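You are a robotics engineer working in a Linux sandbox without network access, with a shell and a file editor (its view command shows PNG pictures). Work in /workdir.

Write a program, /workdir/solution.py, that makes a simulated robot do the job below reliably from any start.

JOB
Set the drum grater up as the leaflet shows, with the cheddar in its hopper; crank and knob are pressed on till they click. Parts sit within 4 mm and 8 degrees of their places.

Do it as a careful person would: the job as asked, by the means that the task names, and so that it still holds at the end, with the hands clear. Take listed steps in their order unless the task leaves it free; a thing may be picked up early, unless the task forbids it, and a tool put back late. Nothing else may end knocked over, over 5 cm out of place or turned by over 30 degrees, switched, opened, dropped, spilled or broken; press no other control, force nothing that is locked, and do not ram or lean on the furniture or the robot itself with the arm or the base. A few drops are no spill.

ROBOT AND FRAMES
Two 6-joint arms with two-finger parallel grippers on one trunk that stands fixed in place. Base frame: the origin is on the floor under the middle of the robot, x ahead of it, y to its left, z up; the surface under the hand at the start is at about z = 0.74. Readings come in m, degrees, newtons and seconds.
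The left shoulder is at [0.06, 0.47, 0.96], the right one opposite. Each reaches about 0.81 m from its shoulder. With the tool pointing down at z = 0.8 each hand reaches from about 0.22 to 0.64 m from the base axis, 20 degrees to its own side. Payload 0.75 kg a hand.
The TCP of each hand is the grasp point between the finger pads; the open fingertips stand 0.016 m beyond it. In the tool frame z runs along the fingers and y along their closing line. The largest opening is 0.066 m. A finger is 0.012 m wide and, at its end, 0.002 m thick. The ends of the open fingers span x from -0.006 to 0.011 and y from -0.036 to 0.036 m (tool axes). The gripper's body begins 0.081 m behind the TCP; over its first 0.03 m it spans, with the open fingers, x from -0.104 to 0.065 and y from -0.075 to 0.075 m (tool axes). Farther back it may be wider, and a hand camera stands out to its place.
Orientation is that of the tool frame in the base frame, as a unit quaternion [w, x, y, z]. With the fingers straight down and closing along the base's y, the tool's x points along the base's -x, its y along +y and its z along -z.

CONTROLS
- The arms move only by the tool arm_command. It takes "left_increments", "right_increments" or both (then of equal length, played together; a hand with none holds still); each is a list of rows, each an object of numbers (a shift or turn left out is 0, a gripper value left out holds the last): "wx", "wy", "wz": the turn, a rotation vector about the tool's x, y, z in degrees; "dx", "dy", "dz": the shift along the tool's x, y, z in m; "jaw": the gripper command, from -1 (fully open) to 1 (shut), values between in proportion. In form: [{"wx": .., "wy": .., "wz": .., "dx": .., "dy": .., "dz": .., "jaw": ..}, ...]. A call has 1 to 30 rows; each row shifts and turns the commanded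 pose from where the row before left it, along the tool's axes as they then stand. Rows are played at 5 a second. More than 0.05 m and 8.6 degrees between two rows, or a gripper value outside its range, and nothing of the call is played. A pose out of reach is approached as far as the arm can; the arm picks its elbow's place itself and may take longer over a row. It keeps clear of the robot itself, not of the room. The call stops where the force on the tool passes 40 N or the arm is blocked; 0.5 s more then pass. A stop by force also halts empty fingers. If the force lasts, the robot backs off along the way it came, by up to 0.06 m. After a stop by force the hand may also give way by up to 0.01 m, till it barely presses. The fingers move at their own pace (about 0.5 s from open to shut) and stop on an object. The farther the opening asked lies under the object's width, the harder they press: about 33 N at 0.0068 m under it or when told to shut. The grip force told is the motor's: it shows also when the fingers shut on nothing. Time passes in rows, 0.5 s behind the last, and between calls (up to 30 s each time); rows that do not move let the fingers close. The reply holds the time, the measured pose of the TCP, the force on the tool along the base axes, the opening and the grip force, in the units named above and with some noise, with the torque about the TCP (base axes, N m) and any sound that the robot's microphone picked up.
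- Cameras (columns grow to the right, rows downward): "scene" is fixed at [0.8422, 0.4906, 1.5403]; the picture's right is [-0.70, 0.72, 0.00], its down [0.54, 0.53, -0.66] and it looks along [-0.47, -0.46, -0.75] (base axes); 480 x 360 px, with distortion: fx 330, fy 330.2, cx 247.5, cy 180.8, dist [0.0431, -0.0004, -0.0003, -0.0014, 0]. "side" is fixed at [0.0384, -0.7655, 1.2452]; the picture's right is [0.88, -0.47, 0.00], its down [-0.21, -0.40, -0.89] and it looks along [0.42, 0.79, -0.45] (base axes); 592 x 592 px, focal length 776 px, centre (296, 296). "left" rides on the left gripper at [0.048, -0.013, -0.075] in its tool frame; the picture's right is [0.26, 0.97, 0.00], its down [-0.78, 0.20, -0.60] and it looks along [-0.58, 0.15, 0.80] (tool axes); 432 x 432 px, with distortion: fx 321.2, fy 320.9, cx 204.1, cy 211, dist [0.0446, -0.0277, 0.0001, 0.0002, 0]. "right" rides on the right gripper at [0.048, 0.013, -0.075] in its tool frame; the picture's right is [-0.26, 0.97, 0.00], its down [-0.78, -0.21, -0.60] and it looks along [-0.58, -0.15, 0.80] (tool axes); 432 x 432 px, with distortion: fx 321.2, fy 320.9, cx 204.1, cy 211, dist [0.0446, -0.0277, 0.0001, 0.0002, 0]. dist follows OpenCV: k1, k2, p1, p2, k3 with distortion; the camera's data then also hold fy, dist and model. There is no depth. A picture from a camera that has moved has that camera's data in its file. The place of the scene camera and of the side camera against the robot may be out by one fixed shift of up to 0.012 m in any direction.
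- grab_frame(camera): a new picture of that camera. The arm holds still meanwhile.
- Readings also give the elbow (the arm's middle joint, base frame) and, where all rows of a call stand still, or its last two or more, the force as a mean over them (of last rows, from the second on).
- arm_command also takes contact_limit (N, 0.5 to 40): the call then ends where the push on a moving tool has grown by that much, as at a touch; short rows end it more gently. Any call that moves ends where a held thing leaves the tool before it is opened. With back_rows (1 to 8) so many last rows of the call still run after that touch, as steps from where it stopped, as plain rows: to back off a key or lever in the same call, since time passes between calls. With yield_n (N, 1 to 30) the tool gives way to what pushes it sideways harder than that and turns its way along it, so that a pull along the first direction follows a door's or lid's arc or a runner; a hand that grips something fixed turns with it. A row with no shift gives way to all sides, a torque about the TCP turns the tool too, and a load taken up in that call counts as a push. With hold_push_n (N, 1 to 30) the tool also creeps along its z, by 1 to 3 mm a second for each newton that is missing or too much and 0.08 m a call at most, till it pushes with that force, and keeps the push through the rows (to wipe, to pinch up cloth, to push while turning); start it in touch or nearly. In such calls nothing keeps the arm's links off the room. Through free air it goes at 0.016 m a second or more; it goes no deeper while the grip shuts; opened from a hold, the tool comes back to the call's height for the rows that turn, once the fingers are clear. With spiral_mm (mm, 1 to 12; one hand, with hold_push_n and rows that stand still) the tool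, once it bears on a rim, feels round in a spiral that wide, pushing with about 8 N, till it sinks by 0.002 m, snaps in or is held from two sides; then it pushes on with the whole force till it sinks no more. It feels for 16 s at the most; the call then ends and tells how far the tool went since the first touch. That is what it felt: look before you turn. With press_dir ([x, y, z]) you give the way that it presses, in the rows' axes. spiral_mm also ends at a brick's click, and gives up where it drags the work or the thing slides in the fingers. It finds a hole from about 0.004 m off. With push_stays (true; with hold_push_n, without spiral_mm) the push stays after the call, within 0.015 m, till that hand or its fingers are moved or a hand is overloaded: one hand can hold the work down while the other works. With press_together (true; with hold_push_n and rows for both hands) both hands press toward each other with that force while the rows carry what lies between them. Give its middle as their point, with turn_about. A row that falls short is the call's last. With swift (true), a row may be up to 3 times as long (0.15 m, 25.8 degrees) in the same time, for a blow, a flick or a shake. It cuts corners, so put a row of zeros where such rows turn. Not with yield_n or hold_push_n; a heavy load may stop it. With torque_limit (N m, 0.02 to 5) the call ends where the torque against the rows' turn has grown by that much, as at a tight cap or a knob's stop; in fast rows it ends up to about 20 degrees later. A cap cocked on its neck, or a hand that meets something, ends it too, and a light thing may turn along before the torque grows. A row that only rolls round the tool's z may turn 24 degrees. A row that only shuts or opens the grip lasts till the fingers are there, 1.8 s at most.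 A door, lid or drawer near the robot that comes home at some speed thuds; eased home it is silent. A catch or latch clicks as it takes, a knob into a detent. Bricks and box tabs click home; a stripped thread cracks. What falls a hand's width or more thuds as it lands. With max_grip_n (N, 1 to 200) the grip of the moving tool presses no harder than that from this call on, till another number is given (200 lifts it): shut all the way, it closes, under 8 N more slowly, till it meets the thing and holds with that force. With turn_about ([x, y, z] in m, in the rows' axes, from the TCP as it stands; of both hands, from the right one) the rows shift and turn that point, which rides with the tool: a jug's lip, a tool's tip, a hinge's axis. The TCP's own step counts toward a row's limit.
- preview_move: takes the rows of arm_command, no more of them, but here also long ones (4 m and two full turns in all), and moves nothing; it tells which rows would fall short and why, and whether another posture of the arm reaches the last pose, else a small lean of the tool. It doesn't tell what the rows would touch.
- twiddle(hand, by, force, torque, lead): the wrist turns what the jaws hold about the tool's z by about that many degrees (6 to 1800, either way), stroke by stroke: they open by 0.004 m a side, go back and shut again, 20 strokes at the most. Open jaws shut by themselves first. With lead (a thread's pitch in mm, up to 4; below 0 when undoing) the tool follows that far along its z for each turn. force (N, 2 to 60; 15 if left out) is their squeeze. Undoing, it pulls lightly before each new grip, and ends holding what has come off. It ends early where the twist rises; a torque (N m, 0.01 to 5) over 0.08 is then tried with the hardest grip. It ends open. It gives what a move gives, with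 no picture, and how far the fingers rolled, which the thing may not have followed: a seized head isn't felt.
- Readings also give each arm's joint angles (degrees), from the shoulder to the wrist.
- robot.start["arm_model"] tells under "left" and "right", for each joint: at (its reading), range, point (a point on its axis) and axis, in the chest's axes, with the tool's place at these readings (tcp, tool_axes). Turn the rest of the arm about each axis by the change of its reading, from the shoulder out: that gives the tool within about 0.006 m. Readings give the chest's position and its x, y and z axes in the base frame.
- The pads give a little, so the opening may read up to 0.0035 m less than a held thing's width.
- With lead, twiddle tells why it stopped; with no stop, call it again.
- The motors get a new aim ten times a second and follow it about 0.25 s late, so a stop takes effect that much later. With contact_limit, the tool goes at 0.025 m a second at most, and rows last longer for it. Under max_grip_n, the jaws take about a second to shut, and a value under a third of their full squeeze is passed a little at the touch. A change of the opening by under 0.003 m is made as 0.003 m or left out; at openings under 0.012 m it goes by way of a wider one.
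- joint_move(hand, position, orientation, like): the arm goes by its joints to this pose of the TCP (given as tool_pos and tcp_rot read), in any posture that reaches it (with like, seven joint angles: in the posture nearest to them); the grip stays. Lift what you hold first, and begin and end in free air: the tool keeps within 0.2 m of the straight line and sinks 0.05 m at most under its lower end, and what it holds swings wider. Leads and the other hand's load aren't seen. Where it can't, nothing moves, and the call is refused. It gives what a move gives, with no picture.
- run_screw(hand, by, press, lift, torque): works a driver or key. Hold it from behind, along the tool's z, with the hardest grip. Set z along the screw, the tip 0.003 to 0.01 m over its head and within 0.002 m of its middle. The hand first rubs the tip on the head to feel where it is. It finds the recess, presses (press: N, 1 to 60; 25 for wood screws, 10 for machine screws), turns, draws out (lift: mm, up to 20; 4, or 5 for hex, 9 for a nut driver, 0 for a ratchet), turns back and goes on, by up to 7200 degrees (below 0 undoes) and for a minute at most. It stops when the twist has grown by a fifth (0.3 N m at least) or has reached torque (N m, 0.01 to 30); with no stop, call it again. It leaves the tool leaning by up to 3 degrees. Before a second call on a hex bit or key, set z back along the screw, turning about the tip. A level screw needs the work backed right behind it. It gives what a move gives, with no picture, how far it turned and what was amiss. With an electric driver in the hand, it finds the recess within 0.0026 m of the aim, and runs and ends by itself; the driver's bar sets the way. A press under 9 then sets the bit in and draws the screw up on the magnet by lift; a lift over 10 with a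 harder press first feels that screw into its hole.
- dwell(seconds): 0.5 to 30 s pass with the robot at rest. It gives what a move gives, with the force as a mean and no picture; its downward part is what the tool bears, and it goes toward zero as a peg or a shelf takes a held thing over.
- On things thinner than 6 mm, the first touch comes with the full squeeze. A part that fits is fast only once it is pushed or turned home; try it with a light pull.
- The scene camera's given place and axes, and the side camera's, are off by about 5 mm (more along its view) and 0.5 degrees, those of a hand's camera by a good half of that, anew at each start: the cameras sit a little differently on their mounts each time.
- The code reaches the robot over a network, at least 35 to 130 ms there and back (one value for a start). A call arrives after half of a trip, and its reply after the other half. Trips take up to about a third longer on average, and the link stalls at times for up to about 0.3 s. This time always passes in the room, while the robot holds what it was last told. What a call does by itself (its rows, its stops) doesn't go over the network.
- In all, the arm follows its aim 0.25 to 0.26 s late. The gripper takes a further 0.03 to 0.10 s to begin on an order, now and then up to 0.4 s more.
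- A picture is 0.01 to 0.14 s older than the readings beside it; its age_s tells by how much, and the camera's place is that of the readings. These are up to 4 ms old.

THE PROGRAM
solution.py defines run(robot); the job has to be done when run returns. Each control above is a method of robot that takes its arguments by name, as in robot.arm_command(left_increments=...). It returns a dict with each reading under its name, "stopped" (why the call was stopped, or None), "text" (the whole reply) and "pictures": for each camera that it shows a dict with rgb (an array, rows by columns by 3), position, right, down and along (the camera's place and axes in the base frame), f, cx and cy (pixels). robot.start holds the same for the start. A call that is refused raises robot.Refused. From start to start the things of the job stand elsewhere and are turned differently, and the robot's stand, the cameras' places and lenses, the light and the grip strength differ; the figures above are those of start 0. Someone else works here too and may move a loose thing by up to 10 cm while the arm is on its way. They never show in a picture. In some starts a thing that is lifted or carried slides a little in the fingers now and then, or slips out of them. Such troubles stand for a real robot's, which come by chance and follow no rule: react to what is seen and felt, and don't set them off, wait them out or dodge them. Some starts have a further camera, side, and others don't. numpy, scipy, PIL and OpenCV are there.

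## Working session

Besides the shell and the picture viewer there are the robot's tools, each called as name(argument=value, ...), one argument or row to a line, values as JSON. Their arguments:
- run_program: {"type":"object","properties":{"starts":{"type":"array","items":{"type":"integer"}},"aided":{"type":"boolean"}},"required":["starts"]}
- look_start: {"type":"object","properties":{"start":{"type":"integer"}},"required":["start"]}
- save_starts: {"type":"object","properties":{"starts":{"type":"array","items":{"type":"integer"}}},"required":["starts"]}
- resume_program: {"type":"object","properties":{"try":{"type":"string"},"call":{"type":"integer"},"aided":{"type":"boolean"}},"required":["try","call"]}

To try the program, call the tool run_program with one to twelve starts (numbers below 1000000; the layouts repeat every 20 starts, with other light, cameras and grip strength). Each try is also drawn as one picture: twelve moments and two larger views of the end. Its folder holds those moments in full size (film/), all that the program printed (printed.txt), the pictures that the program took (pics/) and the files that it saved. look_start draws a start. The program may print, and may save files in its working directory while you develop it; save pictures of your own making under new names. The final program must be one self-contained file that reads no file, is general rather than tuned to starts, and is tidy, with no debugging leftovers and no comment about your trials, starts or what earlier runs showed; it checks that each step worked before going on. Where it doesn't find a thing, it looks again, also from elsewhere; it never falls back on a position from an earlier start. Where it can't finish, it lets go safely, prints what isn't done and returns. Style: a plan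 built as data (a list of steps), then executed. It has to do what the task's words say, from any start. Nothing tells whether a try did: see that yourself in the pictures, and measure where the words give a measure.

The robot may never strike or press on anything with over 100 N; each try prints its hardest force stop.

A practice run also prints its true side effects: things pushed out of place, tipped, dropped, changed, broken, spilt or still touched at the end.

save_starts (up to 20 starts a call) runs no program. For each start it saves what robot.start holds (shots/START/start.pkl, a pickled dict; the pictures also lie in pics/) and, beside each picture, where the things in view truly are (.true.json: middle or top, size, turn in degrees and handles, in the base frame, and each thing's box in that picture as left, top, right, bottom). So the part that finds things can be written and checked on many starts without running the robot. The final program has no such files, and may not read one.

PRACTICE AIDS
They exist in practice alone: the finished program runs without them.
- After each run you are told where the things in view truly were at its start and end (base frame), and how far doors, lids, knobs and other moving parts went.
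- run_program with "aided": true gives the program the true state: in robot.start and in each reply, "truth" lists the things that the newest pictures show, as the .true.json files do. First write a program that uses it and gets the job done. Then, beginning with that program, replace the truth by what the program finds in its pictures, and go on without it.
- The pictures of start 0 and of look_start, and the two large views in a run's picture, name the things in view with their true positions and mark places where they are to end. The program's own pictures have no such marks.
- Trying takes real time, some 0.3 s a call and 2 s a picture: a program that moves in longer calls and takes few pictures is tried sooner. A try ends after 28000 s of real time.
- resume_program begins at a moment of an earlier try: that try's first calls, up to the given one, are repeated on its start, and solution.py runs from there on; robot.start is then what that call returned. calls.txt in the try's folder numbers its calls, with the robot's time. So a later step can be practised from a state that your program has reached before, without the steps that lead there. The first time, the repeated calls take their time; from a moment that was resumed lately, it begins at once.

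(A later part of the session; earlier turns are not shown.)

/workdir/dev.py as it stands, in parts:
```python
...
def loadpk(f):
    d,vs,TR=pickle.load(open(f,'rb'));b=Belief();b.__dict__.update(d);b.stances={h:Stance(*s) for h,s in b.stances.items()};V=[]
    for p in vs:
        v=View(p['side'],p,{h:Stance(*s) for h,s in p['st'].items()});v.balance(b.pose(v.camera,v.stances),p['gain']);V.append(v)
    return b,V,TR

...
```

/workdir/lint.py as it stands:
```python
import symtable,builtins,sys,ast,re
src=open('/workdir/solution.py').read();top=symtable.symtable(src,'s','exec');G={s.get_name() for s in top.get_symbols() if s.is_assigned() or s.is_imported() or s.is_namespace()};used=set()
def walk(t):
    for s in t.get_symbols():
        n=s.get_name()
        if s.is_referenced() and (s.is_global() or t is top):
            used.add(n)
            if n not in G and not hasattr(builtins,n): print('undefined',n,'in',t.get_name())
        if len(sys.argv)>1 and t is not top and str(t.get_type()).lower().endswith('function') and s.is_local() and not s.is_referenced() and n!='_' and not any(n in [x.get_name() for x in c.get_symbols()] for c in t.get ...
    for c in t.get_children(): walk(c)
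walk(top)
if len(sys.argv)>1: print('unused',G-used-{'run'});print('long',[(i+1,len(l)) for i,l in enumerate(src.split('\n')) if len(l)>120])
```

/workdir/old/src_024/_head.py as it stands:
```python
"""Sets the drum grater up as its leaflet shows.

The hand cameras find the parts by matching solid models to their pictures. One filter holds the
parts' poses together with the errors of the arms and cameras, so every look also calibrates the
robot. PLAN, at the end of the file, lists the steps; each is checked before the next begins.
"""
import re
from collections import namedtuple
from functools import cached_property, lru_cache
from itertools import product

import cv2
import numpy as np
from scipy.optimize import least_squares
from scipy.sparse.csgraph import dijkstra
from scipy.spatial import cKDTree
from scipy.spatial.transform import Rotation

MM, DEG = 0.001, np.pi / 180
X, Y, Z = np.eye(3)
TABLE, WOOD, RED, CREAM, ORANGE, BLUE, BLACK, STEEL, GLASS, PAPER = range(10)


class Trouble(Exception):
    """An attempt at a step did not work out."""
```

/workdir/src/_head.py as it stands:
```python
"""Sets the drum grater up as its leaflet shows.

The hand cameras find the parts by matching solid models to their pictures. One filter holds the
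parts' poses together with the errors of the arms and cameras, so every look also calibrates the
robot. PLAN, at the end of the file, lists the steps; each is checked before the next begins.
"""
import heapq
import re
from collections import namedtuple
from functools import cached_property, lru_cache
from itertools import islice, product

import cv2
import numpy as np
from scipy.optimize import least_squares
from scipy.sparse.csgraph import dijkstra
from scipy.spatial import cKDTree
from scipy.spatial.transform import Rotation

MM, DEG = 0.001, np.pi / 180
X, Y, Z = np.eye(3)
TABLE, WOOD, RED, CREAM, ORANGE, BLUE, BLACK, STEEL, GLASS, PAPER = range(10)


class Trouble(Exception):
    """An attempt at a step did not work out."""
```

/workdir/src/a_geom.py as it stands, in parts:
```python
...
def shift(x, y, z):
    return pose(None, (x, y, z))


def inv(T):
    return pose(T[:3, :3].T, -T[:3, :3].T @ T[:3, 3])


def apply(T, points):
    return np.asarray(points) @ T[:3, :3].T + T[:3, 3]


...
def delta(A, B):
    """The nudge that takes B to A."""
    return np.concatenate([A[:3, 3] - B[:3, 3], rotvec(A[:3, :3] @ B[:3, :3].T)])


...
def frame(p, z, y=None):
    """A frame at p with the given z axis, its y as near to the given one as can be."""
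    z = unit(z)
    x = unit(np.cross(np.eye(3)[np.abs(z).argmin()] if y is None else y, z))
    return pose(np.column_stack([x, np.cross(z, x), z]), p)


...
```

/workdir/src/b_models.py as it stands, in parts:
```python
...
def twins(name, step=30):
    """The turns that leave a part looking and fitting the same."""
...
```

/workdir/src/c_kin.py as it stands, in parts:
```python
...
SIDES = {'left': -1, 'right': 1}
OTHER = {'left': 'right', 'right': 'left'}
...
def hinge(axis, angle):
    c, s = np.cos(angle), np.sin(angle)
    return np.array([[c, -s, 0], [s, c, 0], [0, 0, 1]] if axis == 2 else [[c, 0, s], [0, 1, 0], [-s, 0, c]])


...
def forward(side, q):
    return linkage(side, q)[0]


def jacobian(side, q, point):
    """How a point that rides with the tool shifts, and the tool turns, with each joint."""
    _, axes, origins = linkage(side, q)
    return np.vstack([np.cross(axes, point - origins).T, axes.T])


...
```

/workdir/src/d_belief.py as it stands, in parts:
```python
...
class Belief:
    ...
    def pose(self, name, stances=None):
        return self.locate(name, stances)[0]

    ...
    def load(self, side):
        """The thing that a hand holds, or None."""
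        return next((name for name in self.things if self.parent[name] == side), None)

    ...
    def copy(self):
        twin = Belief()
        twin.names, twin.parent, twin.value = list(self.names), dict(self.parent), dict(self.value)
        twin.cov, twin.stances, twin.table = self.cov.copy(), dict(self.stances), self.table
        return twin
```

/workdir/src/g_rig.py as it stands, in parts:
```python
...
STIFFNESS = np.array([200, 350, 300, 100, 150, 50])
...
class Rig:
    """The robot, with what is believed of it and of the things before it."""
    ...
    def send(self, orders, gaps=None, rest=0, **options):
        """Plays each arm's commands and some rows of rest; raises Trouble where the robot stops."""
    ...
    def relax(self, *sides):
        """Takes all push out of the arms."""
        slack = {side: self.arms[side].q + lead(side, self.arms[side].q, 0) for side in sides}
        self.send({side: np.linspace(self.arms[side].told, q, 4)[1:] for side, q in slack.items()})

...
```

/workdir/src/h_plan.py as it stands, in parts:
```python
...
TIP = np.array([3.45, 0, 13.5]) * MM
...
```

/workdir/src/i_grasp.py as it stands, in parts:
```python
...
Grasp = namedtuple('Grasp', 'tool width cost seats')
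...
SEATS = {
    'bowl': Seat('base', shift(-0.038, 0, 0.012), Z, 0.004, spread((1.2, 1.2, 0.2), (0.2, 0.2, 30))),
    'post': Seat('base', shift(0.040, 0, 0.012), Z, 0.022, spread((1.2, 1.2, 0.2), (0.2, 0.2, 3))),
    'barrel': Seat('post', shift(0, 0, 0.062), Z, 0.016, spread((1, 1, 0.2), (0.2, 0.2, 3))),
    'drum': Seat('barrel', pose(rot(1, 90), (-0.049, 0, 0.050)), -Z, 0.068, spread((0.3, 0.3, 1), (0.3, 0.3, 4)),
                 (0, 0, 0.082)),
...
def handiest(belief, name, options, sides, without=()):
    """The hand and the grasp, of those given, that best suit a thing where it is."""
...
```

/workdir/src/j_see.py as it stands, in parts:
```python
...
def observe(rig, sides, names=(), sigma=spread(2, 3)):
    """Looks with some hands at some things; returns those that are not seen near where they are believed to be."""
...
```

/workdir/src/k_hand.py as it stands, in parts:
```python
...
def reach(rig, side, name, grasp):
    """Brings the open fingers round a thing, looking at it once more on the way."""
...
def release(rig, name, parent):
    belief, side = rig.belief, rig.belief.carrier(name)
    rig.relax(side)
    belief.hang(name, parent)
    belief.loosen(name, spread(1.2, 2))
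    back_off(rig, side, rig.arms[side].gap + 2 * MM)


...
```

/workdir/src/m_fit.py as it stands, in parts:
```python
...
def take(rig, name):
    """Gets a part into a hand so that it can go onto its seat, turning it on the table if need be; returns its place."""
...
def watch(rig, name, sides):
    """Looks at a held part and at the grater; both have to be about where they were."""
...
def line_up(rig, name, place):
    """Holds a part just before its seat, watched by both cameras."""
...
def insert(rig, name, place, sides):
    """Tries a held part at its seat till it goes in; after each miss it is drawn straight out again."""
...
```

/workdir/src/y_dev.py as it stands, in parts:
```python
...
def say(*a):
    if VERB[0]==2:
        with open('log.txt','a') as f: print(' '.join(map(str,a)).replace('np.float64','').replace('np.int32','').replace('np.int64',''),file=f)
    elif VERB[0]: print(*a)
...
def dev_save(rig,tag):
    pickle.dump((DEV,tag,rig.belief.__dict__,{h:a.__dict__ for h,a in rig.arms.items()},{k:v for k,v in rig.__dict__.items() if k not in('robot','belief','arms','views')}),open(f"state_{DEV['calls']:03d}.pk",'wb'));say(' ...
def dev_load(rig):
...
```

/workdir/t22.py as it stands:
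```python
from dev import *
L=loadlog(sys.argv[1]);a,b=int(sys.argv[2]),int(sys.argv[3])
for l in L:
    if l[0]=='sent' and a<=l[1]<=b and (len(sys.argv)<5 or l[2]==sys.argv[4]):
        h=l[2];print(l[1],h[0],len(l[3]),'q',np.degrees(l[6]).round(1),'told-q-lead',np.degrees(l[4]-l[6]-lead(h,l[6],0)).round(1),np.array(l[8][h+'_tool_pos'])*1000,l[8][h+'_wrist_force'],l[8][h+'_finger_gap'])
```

View /workdir/v/a.png

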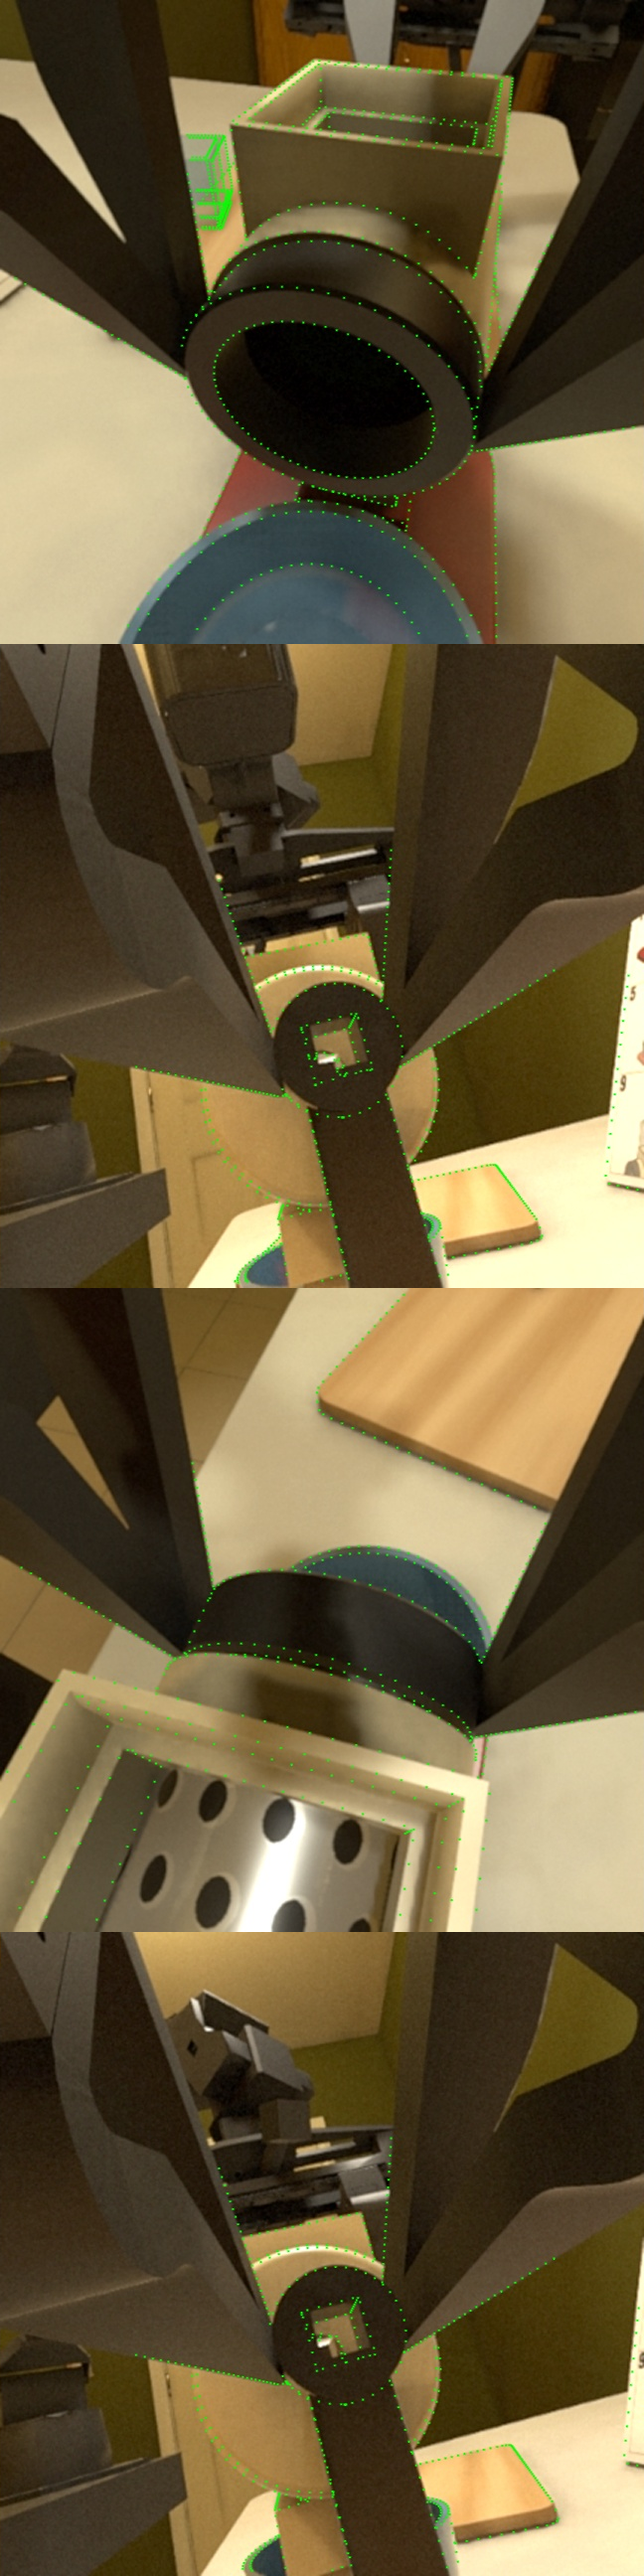

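```bash
cd /workdir && cat dev.py | head -60; cat > t27.py <<'E'
from dev import *
import glob
run=sys.argv[1]
for c in sys.argv[2:]:
    f=glob.glob(f'runs/{run}/{c}_*.pk')[0]
    d,vs,TR=pickle.load(open(f,'rb'))
    print(c,{n:(np.array(TR[n]['centre'])*1000).round(1).tolist()+[TR[n]['tilt']] for n in ('base','post','barrel','drum','crank')}, {h:(forward(h,s[0])[:3,3]*1000).round(1).tolist() for h,s in vs[0]['st'].items()})
E
python3 t27.py 025_start1 317 326 350 356 369 377 386 397; python3 t22.py 025_start1 326 345 | cut -c1-200; cat runs/025_start1/calls.txt | sed -n 330,336p | cut -c1-300
```

```text
import glob,pickle,time,sys,os
os.environ['OPENBLAS_NUM_THREADS']='1'
for f in sorted(glob.glob('/workdir/src/*.py')): exec(compile(open(f).read(),f,'exec'))
cv2.setNumThreads(1)
np.set_printoptions(suppress=True,linewidth=200,precision=2)
NM={'grater base':'base','grater post':'post','grater barrel':'barrel','grating drum':'drum','grater hopper':'hopper','cheddar block':'cheddar','grater pusher':'pusher','small blue bowl':'bowl','grater crank':'crank','grater knob':'knob','grater leaflet':'leaflet'}
def tname(t): return NM.get(t['name']) or ('left board' if t['size'][2]>0.015 else 'right board')
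def loadsv(s):
    b=Belief();V=[];home={h:inverse(h,pose(rot(1,180),(0.28,-SIDES[h]*0.5,1.05))) for h in SIDES}
    for h in SIDES: b.add((h,-1),np.eye(4),spread(.35,.1));b.stances[h]=Stance(home[h],0.066,(h,-1))
    for h in SIDES:
        for i in range(5):
            p=pickle.load(open(f'/workdir/sv/{s}/s{h[0]}{i}.pkl','rb'))['pic']
            C=frame(p['position'],p['along'],p['down']);b.add((h,i),np.eye(4),spread(.35,.1))
            v=View(h,p,{**b.stances,h:Stance(inverse(h,C@inv(MOUNT[h])),0.066,(h,i))});v.balance(C);V.append(v)
    return b,V,{tname(t):t for t in pickle.load(open(f'/workdir/sv/{s}/start.pk','rb'))['truth']}

def loadlog(g):
    L=[];f=open(glob.glob(f'/workdir/runs/{g}*/log.pk')[0],'rb')
    while True:
        try:L.append(pickle.load(f))
        except EOFError:return L
def loadpk(f):
    d,vs,TR=pickle.load(open(f,'rb'));b=Belief();b.__dict__.update(d);b.stances={h:Stance(*s) for h,s in b.stances.items()};V=[]
    for p in vs:
        v=View(p['side'],p,{h:Stance(*s) for h,s in p['st'].items()});v.balance(b.pose(v.camera,v.stances),p['gain']);V.append(v)
    return b,V,TR

def loadstate(f):
    d,tag,bd,a,r=pickle.load(open(glob.glob(f)[0],'rb'));b=Belief();b.__dict__.update(bd);b.stances={h:Stance(*s) for h,s in b.stances.items()};DEV.update(d);return b
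317 {'base': [386.0, 31.0, 757.0, 0], 'post': [387.0, -9.0, 791.0, 0], 'barrel': [387.0, -13.0, 860.0, 0], 'drum': [387.0, -13.0, 863.0, 90], 'crank': [389.0, -86.0, 835.0, 90]} {'left': [308.1, -24.5, 947.0], 'right': [383.0, -90.9, 869.3]}
326 {'base': [386.0, 31.0, 757.0, 0], 'post': [387.0, -9.0, 791.0, 1], 'barrel': [388.0, -13.0, 860.0, 1], 'drum': [388.0, -13.0, 864.0, 90], 'crank': [389.0, -86.0, 836.0, 90]} {'left': [391.3, 37.0, 876.0], 'right': [383.8, -91.3, 870.2]}
350 {'base': [387.0, 31.0, 757.0, 0], 'post': [387.0, -8.0, 791.0, 1], 'barrel': [388.0, -12.0, 860.0, 1], 'drum': [389.0, -9.0, 864.0, 90], 'crank': [389.0, -67.0, 833.0, 90]} {'left': [389.6, 45.1, 922.9], 'right': [383.5, -69.6, 867.2]}
356 {'base': [387.0, 31.0, 757.0, 0], 'post': [387.0, -9.0, 791.0, 0], 'barrel': [387.0, -13.0, 860.0, 0], 'drum': [387.0, -10.0, 863.0, 90], 'crank': [388.0, -95.0, 832.0, 90]} {'left': [309.9, -18.6, 948.6], 'right': [383.6, -96.5, 866.3]}
369 {'base': [387.0, 31.0, 757.0, 0], 'post': [387.0, -9.0, 791.0, 0], 'barrel': [387.0, -13.0, 860.0, 0], 'drum': [388.0, -11.0, 864.0, 90], 'crank': [393.0, -83.0, 835.0, 90]} {'left': [389.0, 47.5, 876.1], 'right': [388.3, -84.9, 869.7]}
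377 {'base': [387.0, 32.0, 757.0, 0], 'post': [389.0, -8.0, 792.0, 3], 'barrel': [393.0, -10.0, 861.0, 4], 'drum': [394.0, -7.0, 865.0, 89], 'crank': [398.0, -71.0, 835.0, 88]} {'left': [393.2, 50.7, 876.7], 'right': [393.7, -72.0, 868.7]}
386 {'base': [387.0, 32.0, 757.0, 0], 'post': [388.0, -8.0, 791.0, 1], 'barrel': [389.0, -13.0, 860.0, 1], 'drum': [390.0, -9.0, 865.0, 90], 'crank': [399.0, -78.0, 834.0, 89]} {'left': [390.6, 49.4, 877.0], 'right': [393.4, -78.5, 867.6]}
397 {'base': [389.0, 33.0, 757.0, 0], 'post': [391.0, -6.0, 792.0, 4], 'barrel': [397.0, -8.0, 862.0, 6], 'drum': [398.0, -4.0, 865.0, 88], 'crank': [404.0, -70.0, 836.0, 88]} {'left': [394.2, 62.3, 917.7], 'right': [399.6, -69.8, 869.9]}
327 r 4 q [  31.3   30.7  113.3  100.1   54.4 -142.7] told-q-lead [-0.1 -0.   0.1  0.5  0.1 -0.3] [379.8 -88.  867.3] [-4.4, -0.4, -2.6] 0.0227
328 r 4 q [  31.2   30.7  113.3   99.9   54.4 -142.4] told-q-lead [ 0.1 -0.   0.   0.5 -0.  -0.3] [380.6 -88.7 867.1] [-5.9, -2.9, -2.9] 0.0227
329 r 4 q [  31.2   30.7  113.2  100.2   54.4 -143.1] told-q-lead [-0.   0.   0.  -0.  -0.   0.3] [381.  -88.4 867.9] [-0.7, 0.0, -3.8] 0.0227
330 r 4 q [  31.2   30.7  113.2  100.5   54.4 -143. ] told-q-lead [ 0.   0.   0.  -0.3  0.   0.3] [382.  -88.3 868.5] [5.4, 3.3, -3.2] 0.0227
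331 r 4 q [  31.2   30.7  113.3   99.8   54.4 -142.5] told-q-lead [ 0.   0.  -0.1  0.2 -0.  -0.2] [380.5 -89.  867.3] [-1.4, 0.1, -3.3] 0.0227
332 r 7 q [  33.1   31.5  112.9  104.7   53.1 -145.3] told-q-lead [ 0.2  1.  -0.2  0.2 -0.2 -0.2] [381.8 -75.8 866.9] [-4.3, -5.1, 4.5] 0.0227
333 r 3 q [  33.4   31.8  112.1  104.6   52.9 -144.5] told-q-lead [ 0.6  1.1 -0.1  0.6 -0.3 -0.3] [382.8 -72.  867.2] [-11.9, -11.9, 5.6] 0.0227
334 l 2 q [ 49.3  36.9  71.1   9.7  63.7 -43.4] told-q-lead [ 0.4  0.2 -0.4  0.5 -0.1 -0.1] [391.3  38.7 876.6] [-11.4, 16.5, -0.1] 0.0569
334 r 2 q [  33.7   31.9  112.   105.    52.8 -144.7] told-q-lead [ 0.6  1.  -0.2  0.2 -0.1 -0.1] [382.6 -70.4 867.3] [-7.6, -9.9, 7.4] 0.0227
335 l 2 q [ 49.3  36.9  71.1   9.7  63.7 -43.3] told-q-lead [ 0.7  0.2 -0.4  0.9 -0.6 -0.4] [391.4  38.7 876.8] [-6.6, 12.8, -0.4] 0.0569
335 r 2 q [  33.7   31.9  112.   105.    52.8 -144.7] told-q-lead [ 0.9  1.  -0.3  0.1 -0.1  0.1] [382.8 -70.3 867.3] [-9.8, -12.3, 6.2] 0.0227
336 l 2 q [ 49.2  36.9  71.1   9.8  63.5 -43.4] told-q-lead [ 1.   0.1 -0.4  1.2 -0.8 -0.5] [391.6  38.3 876.7] [0.0, 8.8, 0.2] 0.0569
336 r 2 q [  33.5   32.   112.   104.9   52.8 -144.7] told-q-lead [ 1.2  0.9 -0.4 -0.  -0.   0.3] [383.5 -71.2 867. ] [-8.6, -15.4, 6.0] 0.0227
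337 l 2 q [ 49.2  36.9  71.1   9.9  63.5 -43.4] told-q-lead [ 1.3  0.1 -0.4  1.4 -1.1 -0.6] [391.6  38.2 876.7] [-4.1, 15.8, -0.2] 0.0569
337 r 2 q [  33.5   32.   112.   104.8   52.8 -144.6] told-q-lead [ 1.5  0.8 -0.5 -0.1  0.1  0.4] [383.6 -71.2 867. ] [-7.4, -17.7, 4.2] 0.0227
338 l 2 q [ 49.2  36.9  71.1  10.   63.3 -43.7] told-q-lead [ 1.6  0.  -0.4  1.5 -1.2 -0.5] [392.1  37.6 876.8] [0.8, 14.6, 2.1] 0.0571
338 r 2 q [  33.4   32.   111.8  104.3   52.8 -144. ] told-q-lead [ 1.9  0.7 -0.5  0.4  0.2 -0.1] [383.7 -71.7 866.5] [-8.3, -21.4, 4.8] 0.0227
339 l 2 q [ 49.2  36.9  71.1  10.   63.3 -43.7] told-q-lead [ 1.9 -0.  -0.4  1.6 -1.3 -0.4] [392.1  37.6 876.8] [6.7, 9.9, 4.8] 0.0571
339 r 2 q [  33.4   32.   111.8  104.3   52.7 -144. ] told-q-lead [ 2.3  0.6 -0.4  0.7  0.3 -0.4] [384.1 -71.6 866.5] [-10.8, -27.1, 5.5] 0.0227
340 l 2 q [ 49.2  36.9  71.1  10.   63.3 -43.6] told-q-lead [ 2.2 -0.1 -0.4  1.8 -1.5 -0.4] [392.1  37.6 876.7] [-1.6, 21.6, 0.2] 0.0571
340 r 2 q [  33.4   32.   111.8  104.2   52.7 -144. ] told-q-lead [ 2.7  0.5 -0.4  1.1  0.4 -0.7] [384.2 -71.6 866.4] [-5.8, -26.2, 5.7] 0.0227
341 l 2 q [ 49.2  36.9  71.2   9.8  63.2 -43.3] told-q-lead [ 2.5 -0.1 -0.5  2.2 -1.6 -0.8] [392.5  38.  876.6] [6.5, 15.0, 4.0] 0.0571
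341 r 2 q [  33.6   32.   111.8  104.9   52.6 -144.9] told-q-lead [ 2.9  0.4 -0.4  0.8  0.7 -0.1] [384.7 -70.5 866.9] [4.3, -26.4, 1.8] 0.0227
342 l 2 q [ 49.2  36.9  71.2   9.8  63.2 -43.3] told-q-lead [ 2.9 -0.1 -0.5  2.4 -1.6 -1. ] [392.4  38.1 876.5] [5.7, 19.2, 2.5] 0.0571
342 r 2 q [  33.6   32.   111.8  105.    52.6 -145. ] told-q-lead [ 3.2  0.3 -0.5  0.6  0.8  0.4] [384.4 -70.2 867. ] [-0.5, -25.8, 1.6] 0.0227
343 l 2 q [ 49.2  36.8  71.2   9.9  63.2 -44. ] told-q-lead [ 3.2 -0.1 -0.6  2.6 -1.7 -0.5] [392.1  37.8 876.5] [9.8, 14.1, 3.9] 0.0571
343 r 2 q [  33.8   32.   111.8  105.    52.6 -144.4] told-q-lead [ 3.4  0.3 -0.6  0.5  1.   0.3] [383.4 -69.5 866.8] [0.5, -27.8, 1.0] 0.0227
344 l 2 q [ 49.3  36.8  71.3  10.   63.1 -43.9] told-q-lead [ 3.4 -0.1 -0.8  2.8 -1.7 -0.3] [390.9  37.3 876.3] [3.4, 25.0, 0.8] 0.0571
344 r 2 q [  33.8   32.1  111.8  104.8   52.7 -144. ] told-q-lead [ 3.7  0.2 -0.8  0.6  1.  -0. ] [382.2 -69.3 866.5] [-2.2, -29.7, 0.7] 0.0227
345 l 3 q [ 49.3  36.9  71.2  10.   63.2 -43.8] told-q-lead [ 0.  -0.   0.1 -0.  -0.1 -0.1] [390.9  37.  876.7] [4.8, -5.5, 0.2] 0.0571
345 r 3 q [  33.7   32.   111.8  104.7   52.9 -144. ] told-q-lead [ 0.1  0.1 -0.   0.1 -0.2 -0. ] [382.5 -69.5 867.2] [-5.1, -3.1, -0.8] 0.0227
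330 690.5 s arm_command
331 691.9 s arm_command
332 693.9 s arm_command
333 695.1 s arm_command
334 696.1 s arm_command
335 697.1 s arm_command
336 698.1 s arm_command
```

```bash
cd /workdir && cat > t28.py <<'E'
from dev import *
import glob
# zoomed crops round a point of a part:  t28.py run part x,y,z half calls...
run=sys.argv[1];part=sys.argv[2];p=np.array(eval(sys.argv[3]))*MM;half=float(sys.argv[4])*MM;ims=[]
for c in sys.argv[5:]:
    b,V,TR=loadpk(glob.glob(f'runs/{run}/{c}_*.pk')[0])
    for v in V:
        T=b.pose(part,v.stances);C=b.pose(v.camera,v.stances);x=apply(inv(C),apply(T,p))
        if x[2]<0.02: continue
        u=x[:2]/x[2]*v.focal+v.centre;s=200/(half/x[2]*v.focal[0])
        im=(255*np.clip(v.rgb[:,:,::-1]/200.,0,1)**.6).astype(np.uint8)
        o=cv2.warpAffine(im,np.array([[s,0,200-s*u[0]],[0,s,200-s*u[1]]]),(400,400),flags=cv2.INTER_CUBIC)[::-1,::-1].copy()
        cv2.putText(o,c+v.side[0],(5,20),0,.6,(0,255,0),1);ims.append(o)
while len(ims)%4: ims.append(ims[0]*0)
cv2.imwrite('v/a.png',np.vstack([np.hstack(ims[i:i+4]) for i in range(0,len(ims),4)]))
E
python3 t28.py 025_start1 drum 0,0,107 30 225 258 314 317 350 356 570 573 600
```

```text
(no output)
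```

View /workdir/v/a.png

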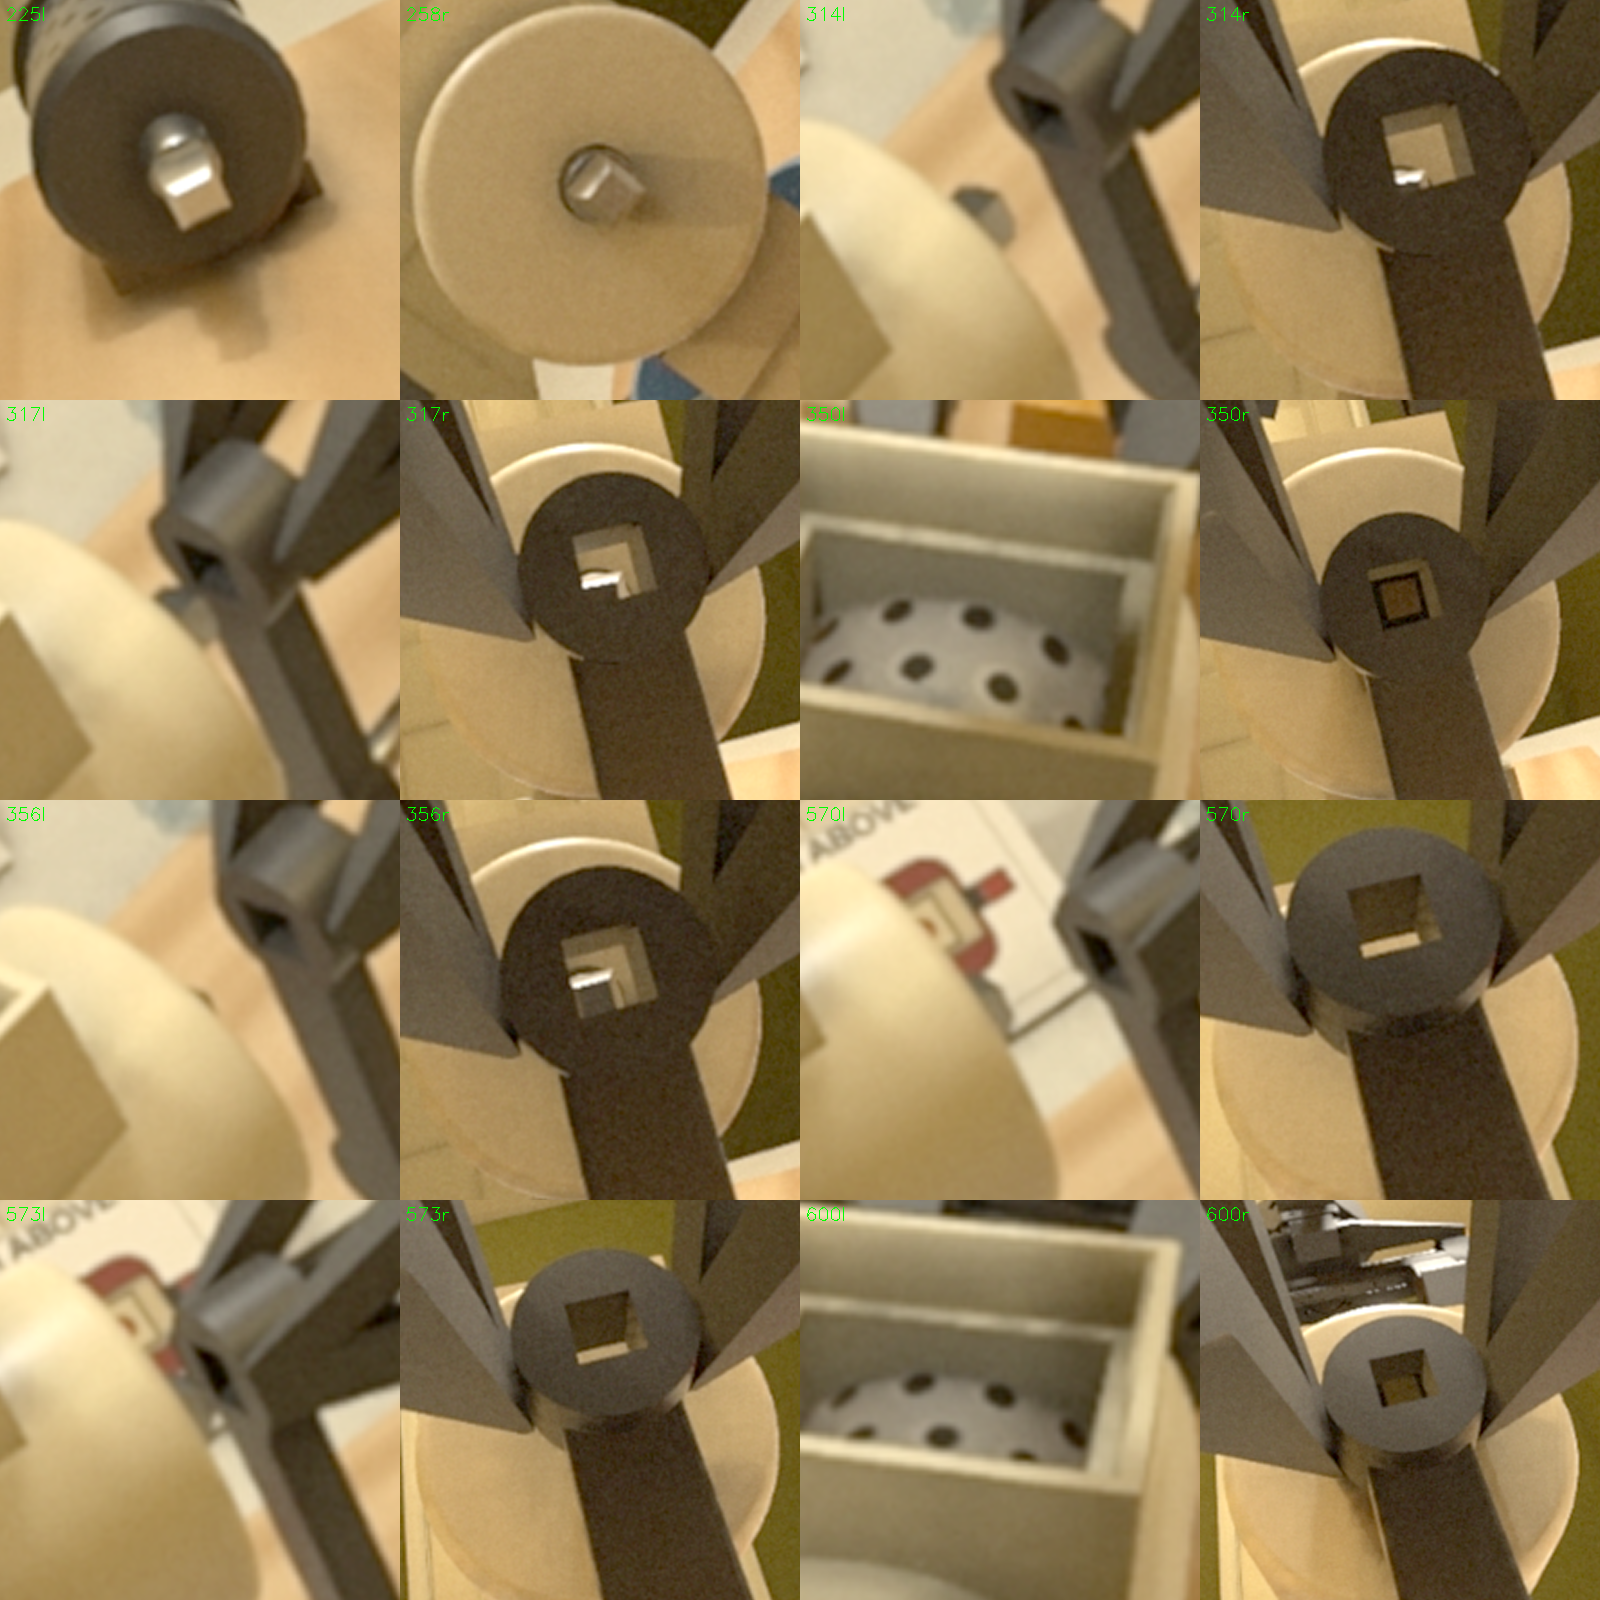

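```bash
cd /workdir && cat build.sh ed.py; ls runs/025_start1/state_* | xargs -n1 basename | tr '\n' ' '; cat > x1.py <<'E'

def tr(rig,tag):
    rig.robot.grab_frame(camera='scene');TR=DEV['truth']
    say(tag,{n:(np.array(TR[n]['centre'])*1000).round(0).tolist()+[TR[n]['tilt']] for n in ('barrel','drum','crank')})

def axial(rig):
    A=[];y=[]
    for h,a in rig.arms.items():
        J=jacobian(h,a.q,forward(h,a.q)[:3,3])[:2,0];A.append(J*-SIDES[h]);y.append(J@a.force[:2])
    return np.linalg.solve(A,y)

def press_x(rig, name, n=13):
    belief, side = rig.belief, 'right'
    out = belief.pose(name)[:3, :3] @ SEATS[name].out
    places = {hand: belief.pose(hand) @ shift(*TIP) for hand in SIDES}
    for _ in range(n):
        tips, orders = {hand: belief.pose(hand) @ shift(*TIP) for hand in SIDES}, {}
        misses = {hand: delta(places[hand], tips[hand]) for hand in SIDES}
        say('   press', _, *(m[:3] / MM for m in misses.values()), *(a.force for a in rig.arms.values()), axial(rig))
        if _%2==0: tr(rig,'      ')
        if name in rig.clicked:
            break
        misses[side][:3] += out * (out @ (misses[OTHER[side]] - misses[side])[:3])
        for hand, arm in rig.arms.items():
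            J = jacobian(hand, arm.q, tips[hand][:3, 3])
            step = 0.7 * np.linalg.solve(J, misses[hand]) + J[:3].T @ out * (-3 if hand == side else 3) / STIFFNESS
            orders[hand] = [arm.told + step / 2, arm.told + step]
        rig.send(orders)
    rig.relax(*SIDES)

def butts(at, way, gap, tilts):
    found=[]
    for sign,angle in product((1,-1),tilts):
        corner=np.array([3.45+4.5*np.clip(-angle/5,-1,1),0,16.5])*MM
        found.append(Grasp(frame(np.array(at)*MM, way, sign*Y)@pose(hinge(1,angle*DEG))@shift(*-corner), (gap-16)*MM, 0, True))
    return found

def run(robot):
    rig=Rig(robot);dev_load(rig);belief=rig.belief;name='crank'
    place = take(rig, name)
    watch(rig, name, line_up(rig, name, place))
    roll=min(twins('drum'),key=lambda t:abs((belief.pose('drum')@t)[2,1]))
    _, grasp = handiest(belief, 'drum', [g._replace(tool=roll@g.tool) for g in butts((0,0,-1),Z,49,range(-40,41,10))], ['left'])
    reach(rig,'left','drum',grasp)
    observe(rig,SIDES);tr(rig,'backed')
    rig.pressing = name
    insert(rig, name, place, SIDES)
    tr(rig,'in')
    release(rig,name,'drum')
    observe(rig,SIDES,[name]);tr(rig,'released')
    dev_save(rig,'hung')
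    _, grasp = handiest(belief, 'crank', butts((-31,0,17),-Z,14,range(-30,31,10)), ['right'])
    reach(rig,'right','crank',grasp)
    observe(rig,SIDES);tr(rig,'butted')
    press_x(rig,name,14)
    observe(rig,SIDES);tr(rig,'end')
E
./build.sh dev x1.py; echo /workdir/runs/025_start1/state_310.pk > resume.txt
```

```text
#!/bin/bash
# build.sh dev [extra files] | final
cd /workdir
if [ "$1" = final ]; then cat src/_head.py src/[a-x]_*.py src/z_*.py | grep -v '#DEV' > solution.py
else shift; (echo "import os;os.environ['OPENBLAS_NUM_THREADS']='1'"; cat src/_head.py src/[a-z]_*.py "$@") > solution.py; fi
python3 -m py_compile solution.py
python3 lint.py
def sub(f,*pairs):
    p='/workdir/src/'+[x for x in __import__('os').listdir('/workdir/src') if x.startswith(f)][0];s=open(p).read()
    for a,b in zip(pairs[::2],pairs[1::2]):
        assert s.count(a)==1,(s.count(a),a);s=s.replace(a,b)
    open(p,'w').write(s)
def cut(f,a,b,new):
    p='/workdir/src/'+[x for x in __import__('os').listdir('/workdir/src') if x.startswith(f)][0];s=open(p).read()
    i=s.index(a);j=s.index(b,i+1) if b else len(s);open(p,'w').write(s[:i]+new+s[j:])
state_023.pk state_048.pk state_060.pk state_076.pk state_107.pk state_153.pk state_173.pk state_190.pk state_202.pk state_219.pk state_232.pk state_258.pk state_310.pk state_352.pk state_398.pk state_463.pk state_482.pk state_554.pk state_562.pk state_566.pk state_601.pk 
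```

resume_program(
  try="025_start1",
  call=310,
  aided=true,
)

```text
start 1: the program ran to its end; ended at 722 s after 58 calls; force stops 0; side effects: grater drum is still touched; grater crank is still touched; picture: runs/026_start1/film.png
truly, at the start (base frame, m): grater base middle [0.488, 0.068, 0.757], turned -25.0 degrees; grater post middle [0.596, -0.075, 0.76], turned -12.0 degrees; grater barrel middle [0.394, 0.267, 0.798], turned 104.0 degrees; grating drum middle [0.411, 0.404, 0.779], turned 74.0 degrees; grater hopper middle [0.556, -0.202, 0.778], turned 104.0 degrees; cheddar block middle [0.393, -0.275, 0.773], turned -96.0 degrees; grater pusher middle [0.452, -0.268, 0.782], turned -98.0 degrees; small blue bowl middle [0.545, 0.315, 0.775], turned -143.0 degrees; grater crank middle [0.392, -0.125, 0.764], turned 3.0 degrees; grater knob middle [0.383, -0.207, 0.764], turned 3.0 degrees; prep board middle [0.45, -0.212, 0.746], turned -87.0 degrees; prep board middle [0.453, 0.342, 0.75], turned -106.0 degrees; grater leaflet middle [0.725, 0.055, 0.873], turned -90.0 degrees
truly, at the end (base frame, m): grater base middle [0.386, 0.031, 0.757], turned -89.0 degrees; grater post middle [0.387, -0.009, 0.791], turned 91.0 degrees; grater barrel middle [0.387, -0.013, 0.86], turned -88.0 degrees; grating drum middle [0.387, -0.013, 0.863], turned 178.0 degrees; grater hopper middle [0.556, -0.202, 0.778], turned 104.0 degrees; cheddar block middle [0.393, -0.275, 0.773], turned -96.0 degrees; grater pusher middle [0.452, -0.268, 0.782], turned -98.0 degrees; small blue bowl middle [0.386, 0.069, 0.775], turned 178.0 degrees; grater crank middle [0.388, -0.068, 0.832], turned 177.0 degrees; grater knob middle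 [0.383, -0.207, 0.764], turned 3.0 degrees; prep board middle [0.449, -0.212, 0.746], turned -87.0 degrees; prep board middle [0.453, 0.342, 0.75], turned -106.0 degrees; grater leaflet middle [0.725, 0.055, 0.873], turned -90.0 degrees
```

```bash
cd /workdir && cat runs/026_start1/log.txt | grep -v -e bearings | cut -c1-190
```

```text
plan crank [(0), (1)] right [(0.0), (2.08)] tool [-0.18 -0.3  -0.94] [-0.01  0.94 -0.34] 0.0227
  track crank 0.67/87 rival 0.65 [0.53 0.6 ] [0.25 1.28 0.16 1.1  0.12 0.36] [0.4  0.56]
 observe 314 ['left', 'right'] lost [] drum[-0.  -0.4  0.8] tilt 89.7/90 crank[ 0.1 -0.5 -0.5] tilt 90.5/90
  track crank 0.68/84 rival 0.68 [0.64 0.64] [ 0.02  0.17 -0.01 -0.07  0.03  0.15] [0.09 0.15]
 observe 317 ['left', 'right'] lost [] drum[-0.1 -0.3  0.7] tilt 89.9/90 crank[-0.1  0.  -0.3] tilt 89.6/89
handiest drum ((0.1852950718955212), 'left') [ 0.01 -0.77 -0.64]
 observe 319 ['left'] lost [] 
   steer [ 0.97 -0.13  2.62  0.04 -0.04  0.12]
   steer [ 0.34  0.86  0.02  0.5  -0.96 -0.21]
 observe 324 ['left', 'right'] lost [] 
backed {'barrel': [387.0, -15.0, 860.0, 1], 'drum': [388.0, -15.0, 863.0, 91], 'crank': [390.0, -86.0, 835.0, 90]}
  track crank 0.64/58 rival 0.65 [0.51 0.51] [-0.04 -0.69 -0.16 -0.27  0.04 -0.01] [0.58 0.44]
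 observe 327 ['left', 'right'] lost [] drum[-1.3  0.2  1.5] tilt 89.6/91 crank[-0.7 -0.4  0.2] tilt 89.5/90
   steer [ 1.15 -2.78  0.94  0.84  0.08 -0.25]
   steer [ 0.84 -0.94  0.34  1.12  0.24  0.43]
   steer [ 0.13 -0.65  0.12  1.2   0.46  0.49]
   advance crank 0.002 [-1.9   8.36  3.95  0.9  -0.14  0.57] [ -6.2 -17.1   7.7]
  track crank 0.64/58 rival 0.63 [0.47 0.46] [-0.05 -0.36 -0.06  0.25  0.03 -0.06] [1.35 4.27]
 observe 333 ['left', 'right'] lost [] drum[-0.5  0.5  1.6] tilt 89.4/90 crank[-0.4 -1.5 -0.1] tilt 90.1/90
   steer [ 0.66 -0.53 -2.77  0.03 -0.67 -0.15]
   steer [ 0.37  0.77  1.33 -0.31 -0.56 -0.12]
   advance crank 0.002 [ 0.57  1.18 -0.41  0.26 -0.17  0.35] [-10.2  -7.8   4.6]
   advance crank 0.002 [ 1.38  1.15 -0.13  0.29 -0.18  0.13] [ -9.3 -11.4   6.6]
in {'barrel': [387.0, -12.0, 860.0, 1], 'drum': [387.0, -12.0, 864.0, 89], 'crank': [388.0, -69.0, 833.0, 89]}
  track crank 0.75/43 rival 0.76 [0.57 0.6 ] [-2.27  0.73 -0.36 -0.72  4.24  1.68] [0.42 0.49]
 observe 342 ['left', 'right'] lost [] drum[-0.8  0.6  1.5] tilt 89.2/90 crank[ 0.3 -0.4  0.5] tilt 88.4/90
released {'barrel': [387.0, -13.0, 860.0, 0], 'drum': [387.0, -14.0, 863.0, 90], 'crank': [385.0, -70.0, 832.0, 90]}
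== state hung call 343 t 702.1 cpu 8 wall 566
handiest crank ((0.7902145647825444), 'right') [-0.03  0.85 -0.52]
 observe 345 ['right'] lost [] 
   steer [ 1.77  1.76  1.68 -0.34 -0.12 -0.06]
   steer [-0.02  0.57  0.6  -0.18 -0.82 -0.02]
 observe 350 ['left', 'right'] lost [] 
butted {'barrel': [387.0, -14.0, 860.0, 1], 'drum': [387.0, -13.0, 864.0, 91], 'crank': [388.0, -70.0, 831.0, 91]}
   press 0 [0. 0. 0.] [0. 0. 0.] [-1.   2.  -0.9] [ 0.  -2.  -0.6] [-0.5   1.41]
       {'barrel': [387.0, -14.0, 860.0, 1], 'drum': [387.0, -13.0, 864.0, 91], 'crank': [388.0, -70.0, 831.0, 91]}
   press 1 [0.53 0.36 0.  ] [-0.18 -0.1  -0.17] [ 1.8  4.6 -0.9] [ 0.4 -4.4  0.2] [0.79 5.8 ]
   press 2 [ 0.23  0.98 -0.48] [-0.46  0.35 -0.03] [-2.3  8.7 -0.3] [-3.9 -9.1  1.2] [0.61 5.23]
       {'barrel': [387.0, -14.0, 860.0, 1], 'drum': [387.0, -14.0, 864.0, 91], 'crank': [388.0, -70.0, 831.0, 91]}
   press 3 [ 1.12  1.35 -0.43] [-0.96  0.47  0.05] [-5.4 10.5  0.7] [  1.  -10.    0.4] [-3.01  7.64]
   press 4 [ 1.41  1.39 -0.43] [-0.99  0.3   0.02] [-2.2 10.  -0.6] [  2.2 -12.6  -1.4] [-3.29 11.31]
       {'barrel': [387.0, -14.0, 860.0, 1], 'drum': [387.0, -14.0, 864.0, 91], 'crank': [388.0, -70.0, 831.0, 91]}
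   press 5 [1.65 0.93 0.14] [-0.8  -0.28 -0.39] [-7.9 16.1 -1.3] [ -1.4 -16.6  -1. ] [-3.5  10.82]
   press 6 [1.76 0.71 0.48] [-0.66 -0.85 -0.74] [-1.8 15.1 -0.9] [  1.6 -19.7   0.2] [-3.63 17.3 ]
       {'barrel': [387.0, -13.0, 860.0, 0], 'drum': [387.0, -13.0, 863.0, 90], 'crank': [388.0, -69.0, 832.0, 90]}
   press 7 [2.48 0.94 0.06] [-0.72 -0.79 -0.44] [-4.1 18.4  0.1] [ -4.8 -24.5   1.5] [-2.25 16.18]
  !! 363 None heard: snap
   press 8 [ 2.17  1.29 -0.25] [-0.99 -1.64 -1.33] [ 0.4 20.5  1.6] [ -5.9 -29.9   1. ] [-0.81 21.96]
       {'barrel': [387.0, -13.0, 860.0, 0], 'drum': [386.0, -13.0, 864.0, 91], 'crank': [389.0, -68.0, 832.0, 91]}
 observe 367 ['left', 'right'] lost [] 
end {'barrel': [387.0, -13.0, 860.0, 0], 'drum': [387.0, -13.0, 863.0, 90], 'crank': [388.0, -68.0, 832.0, 90]}
```

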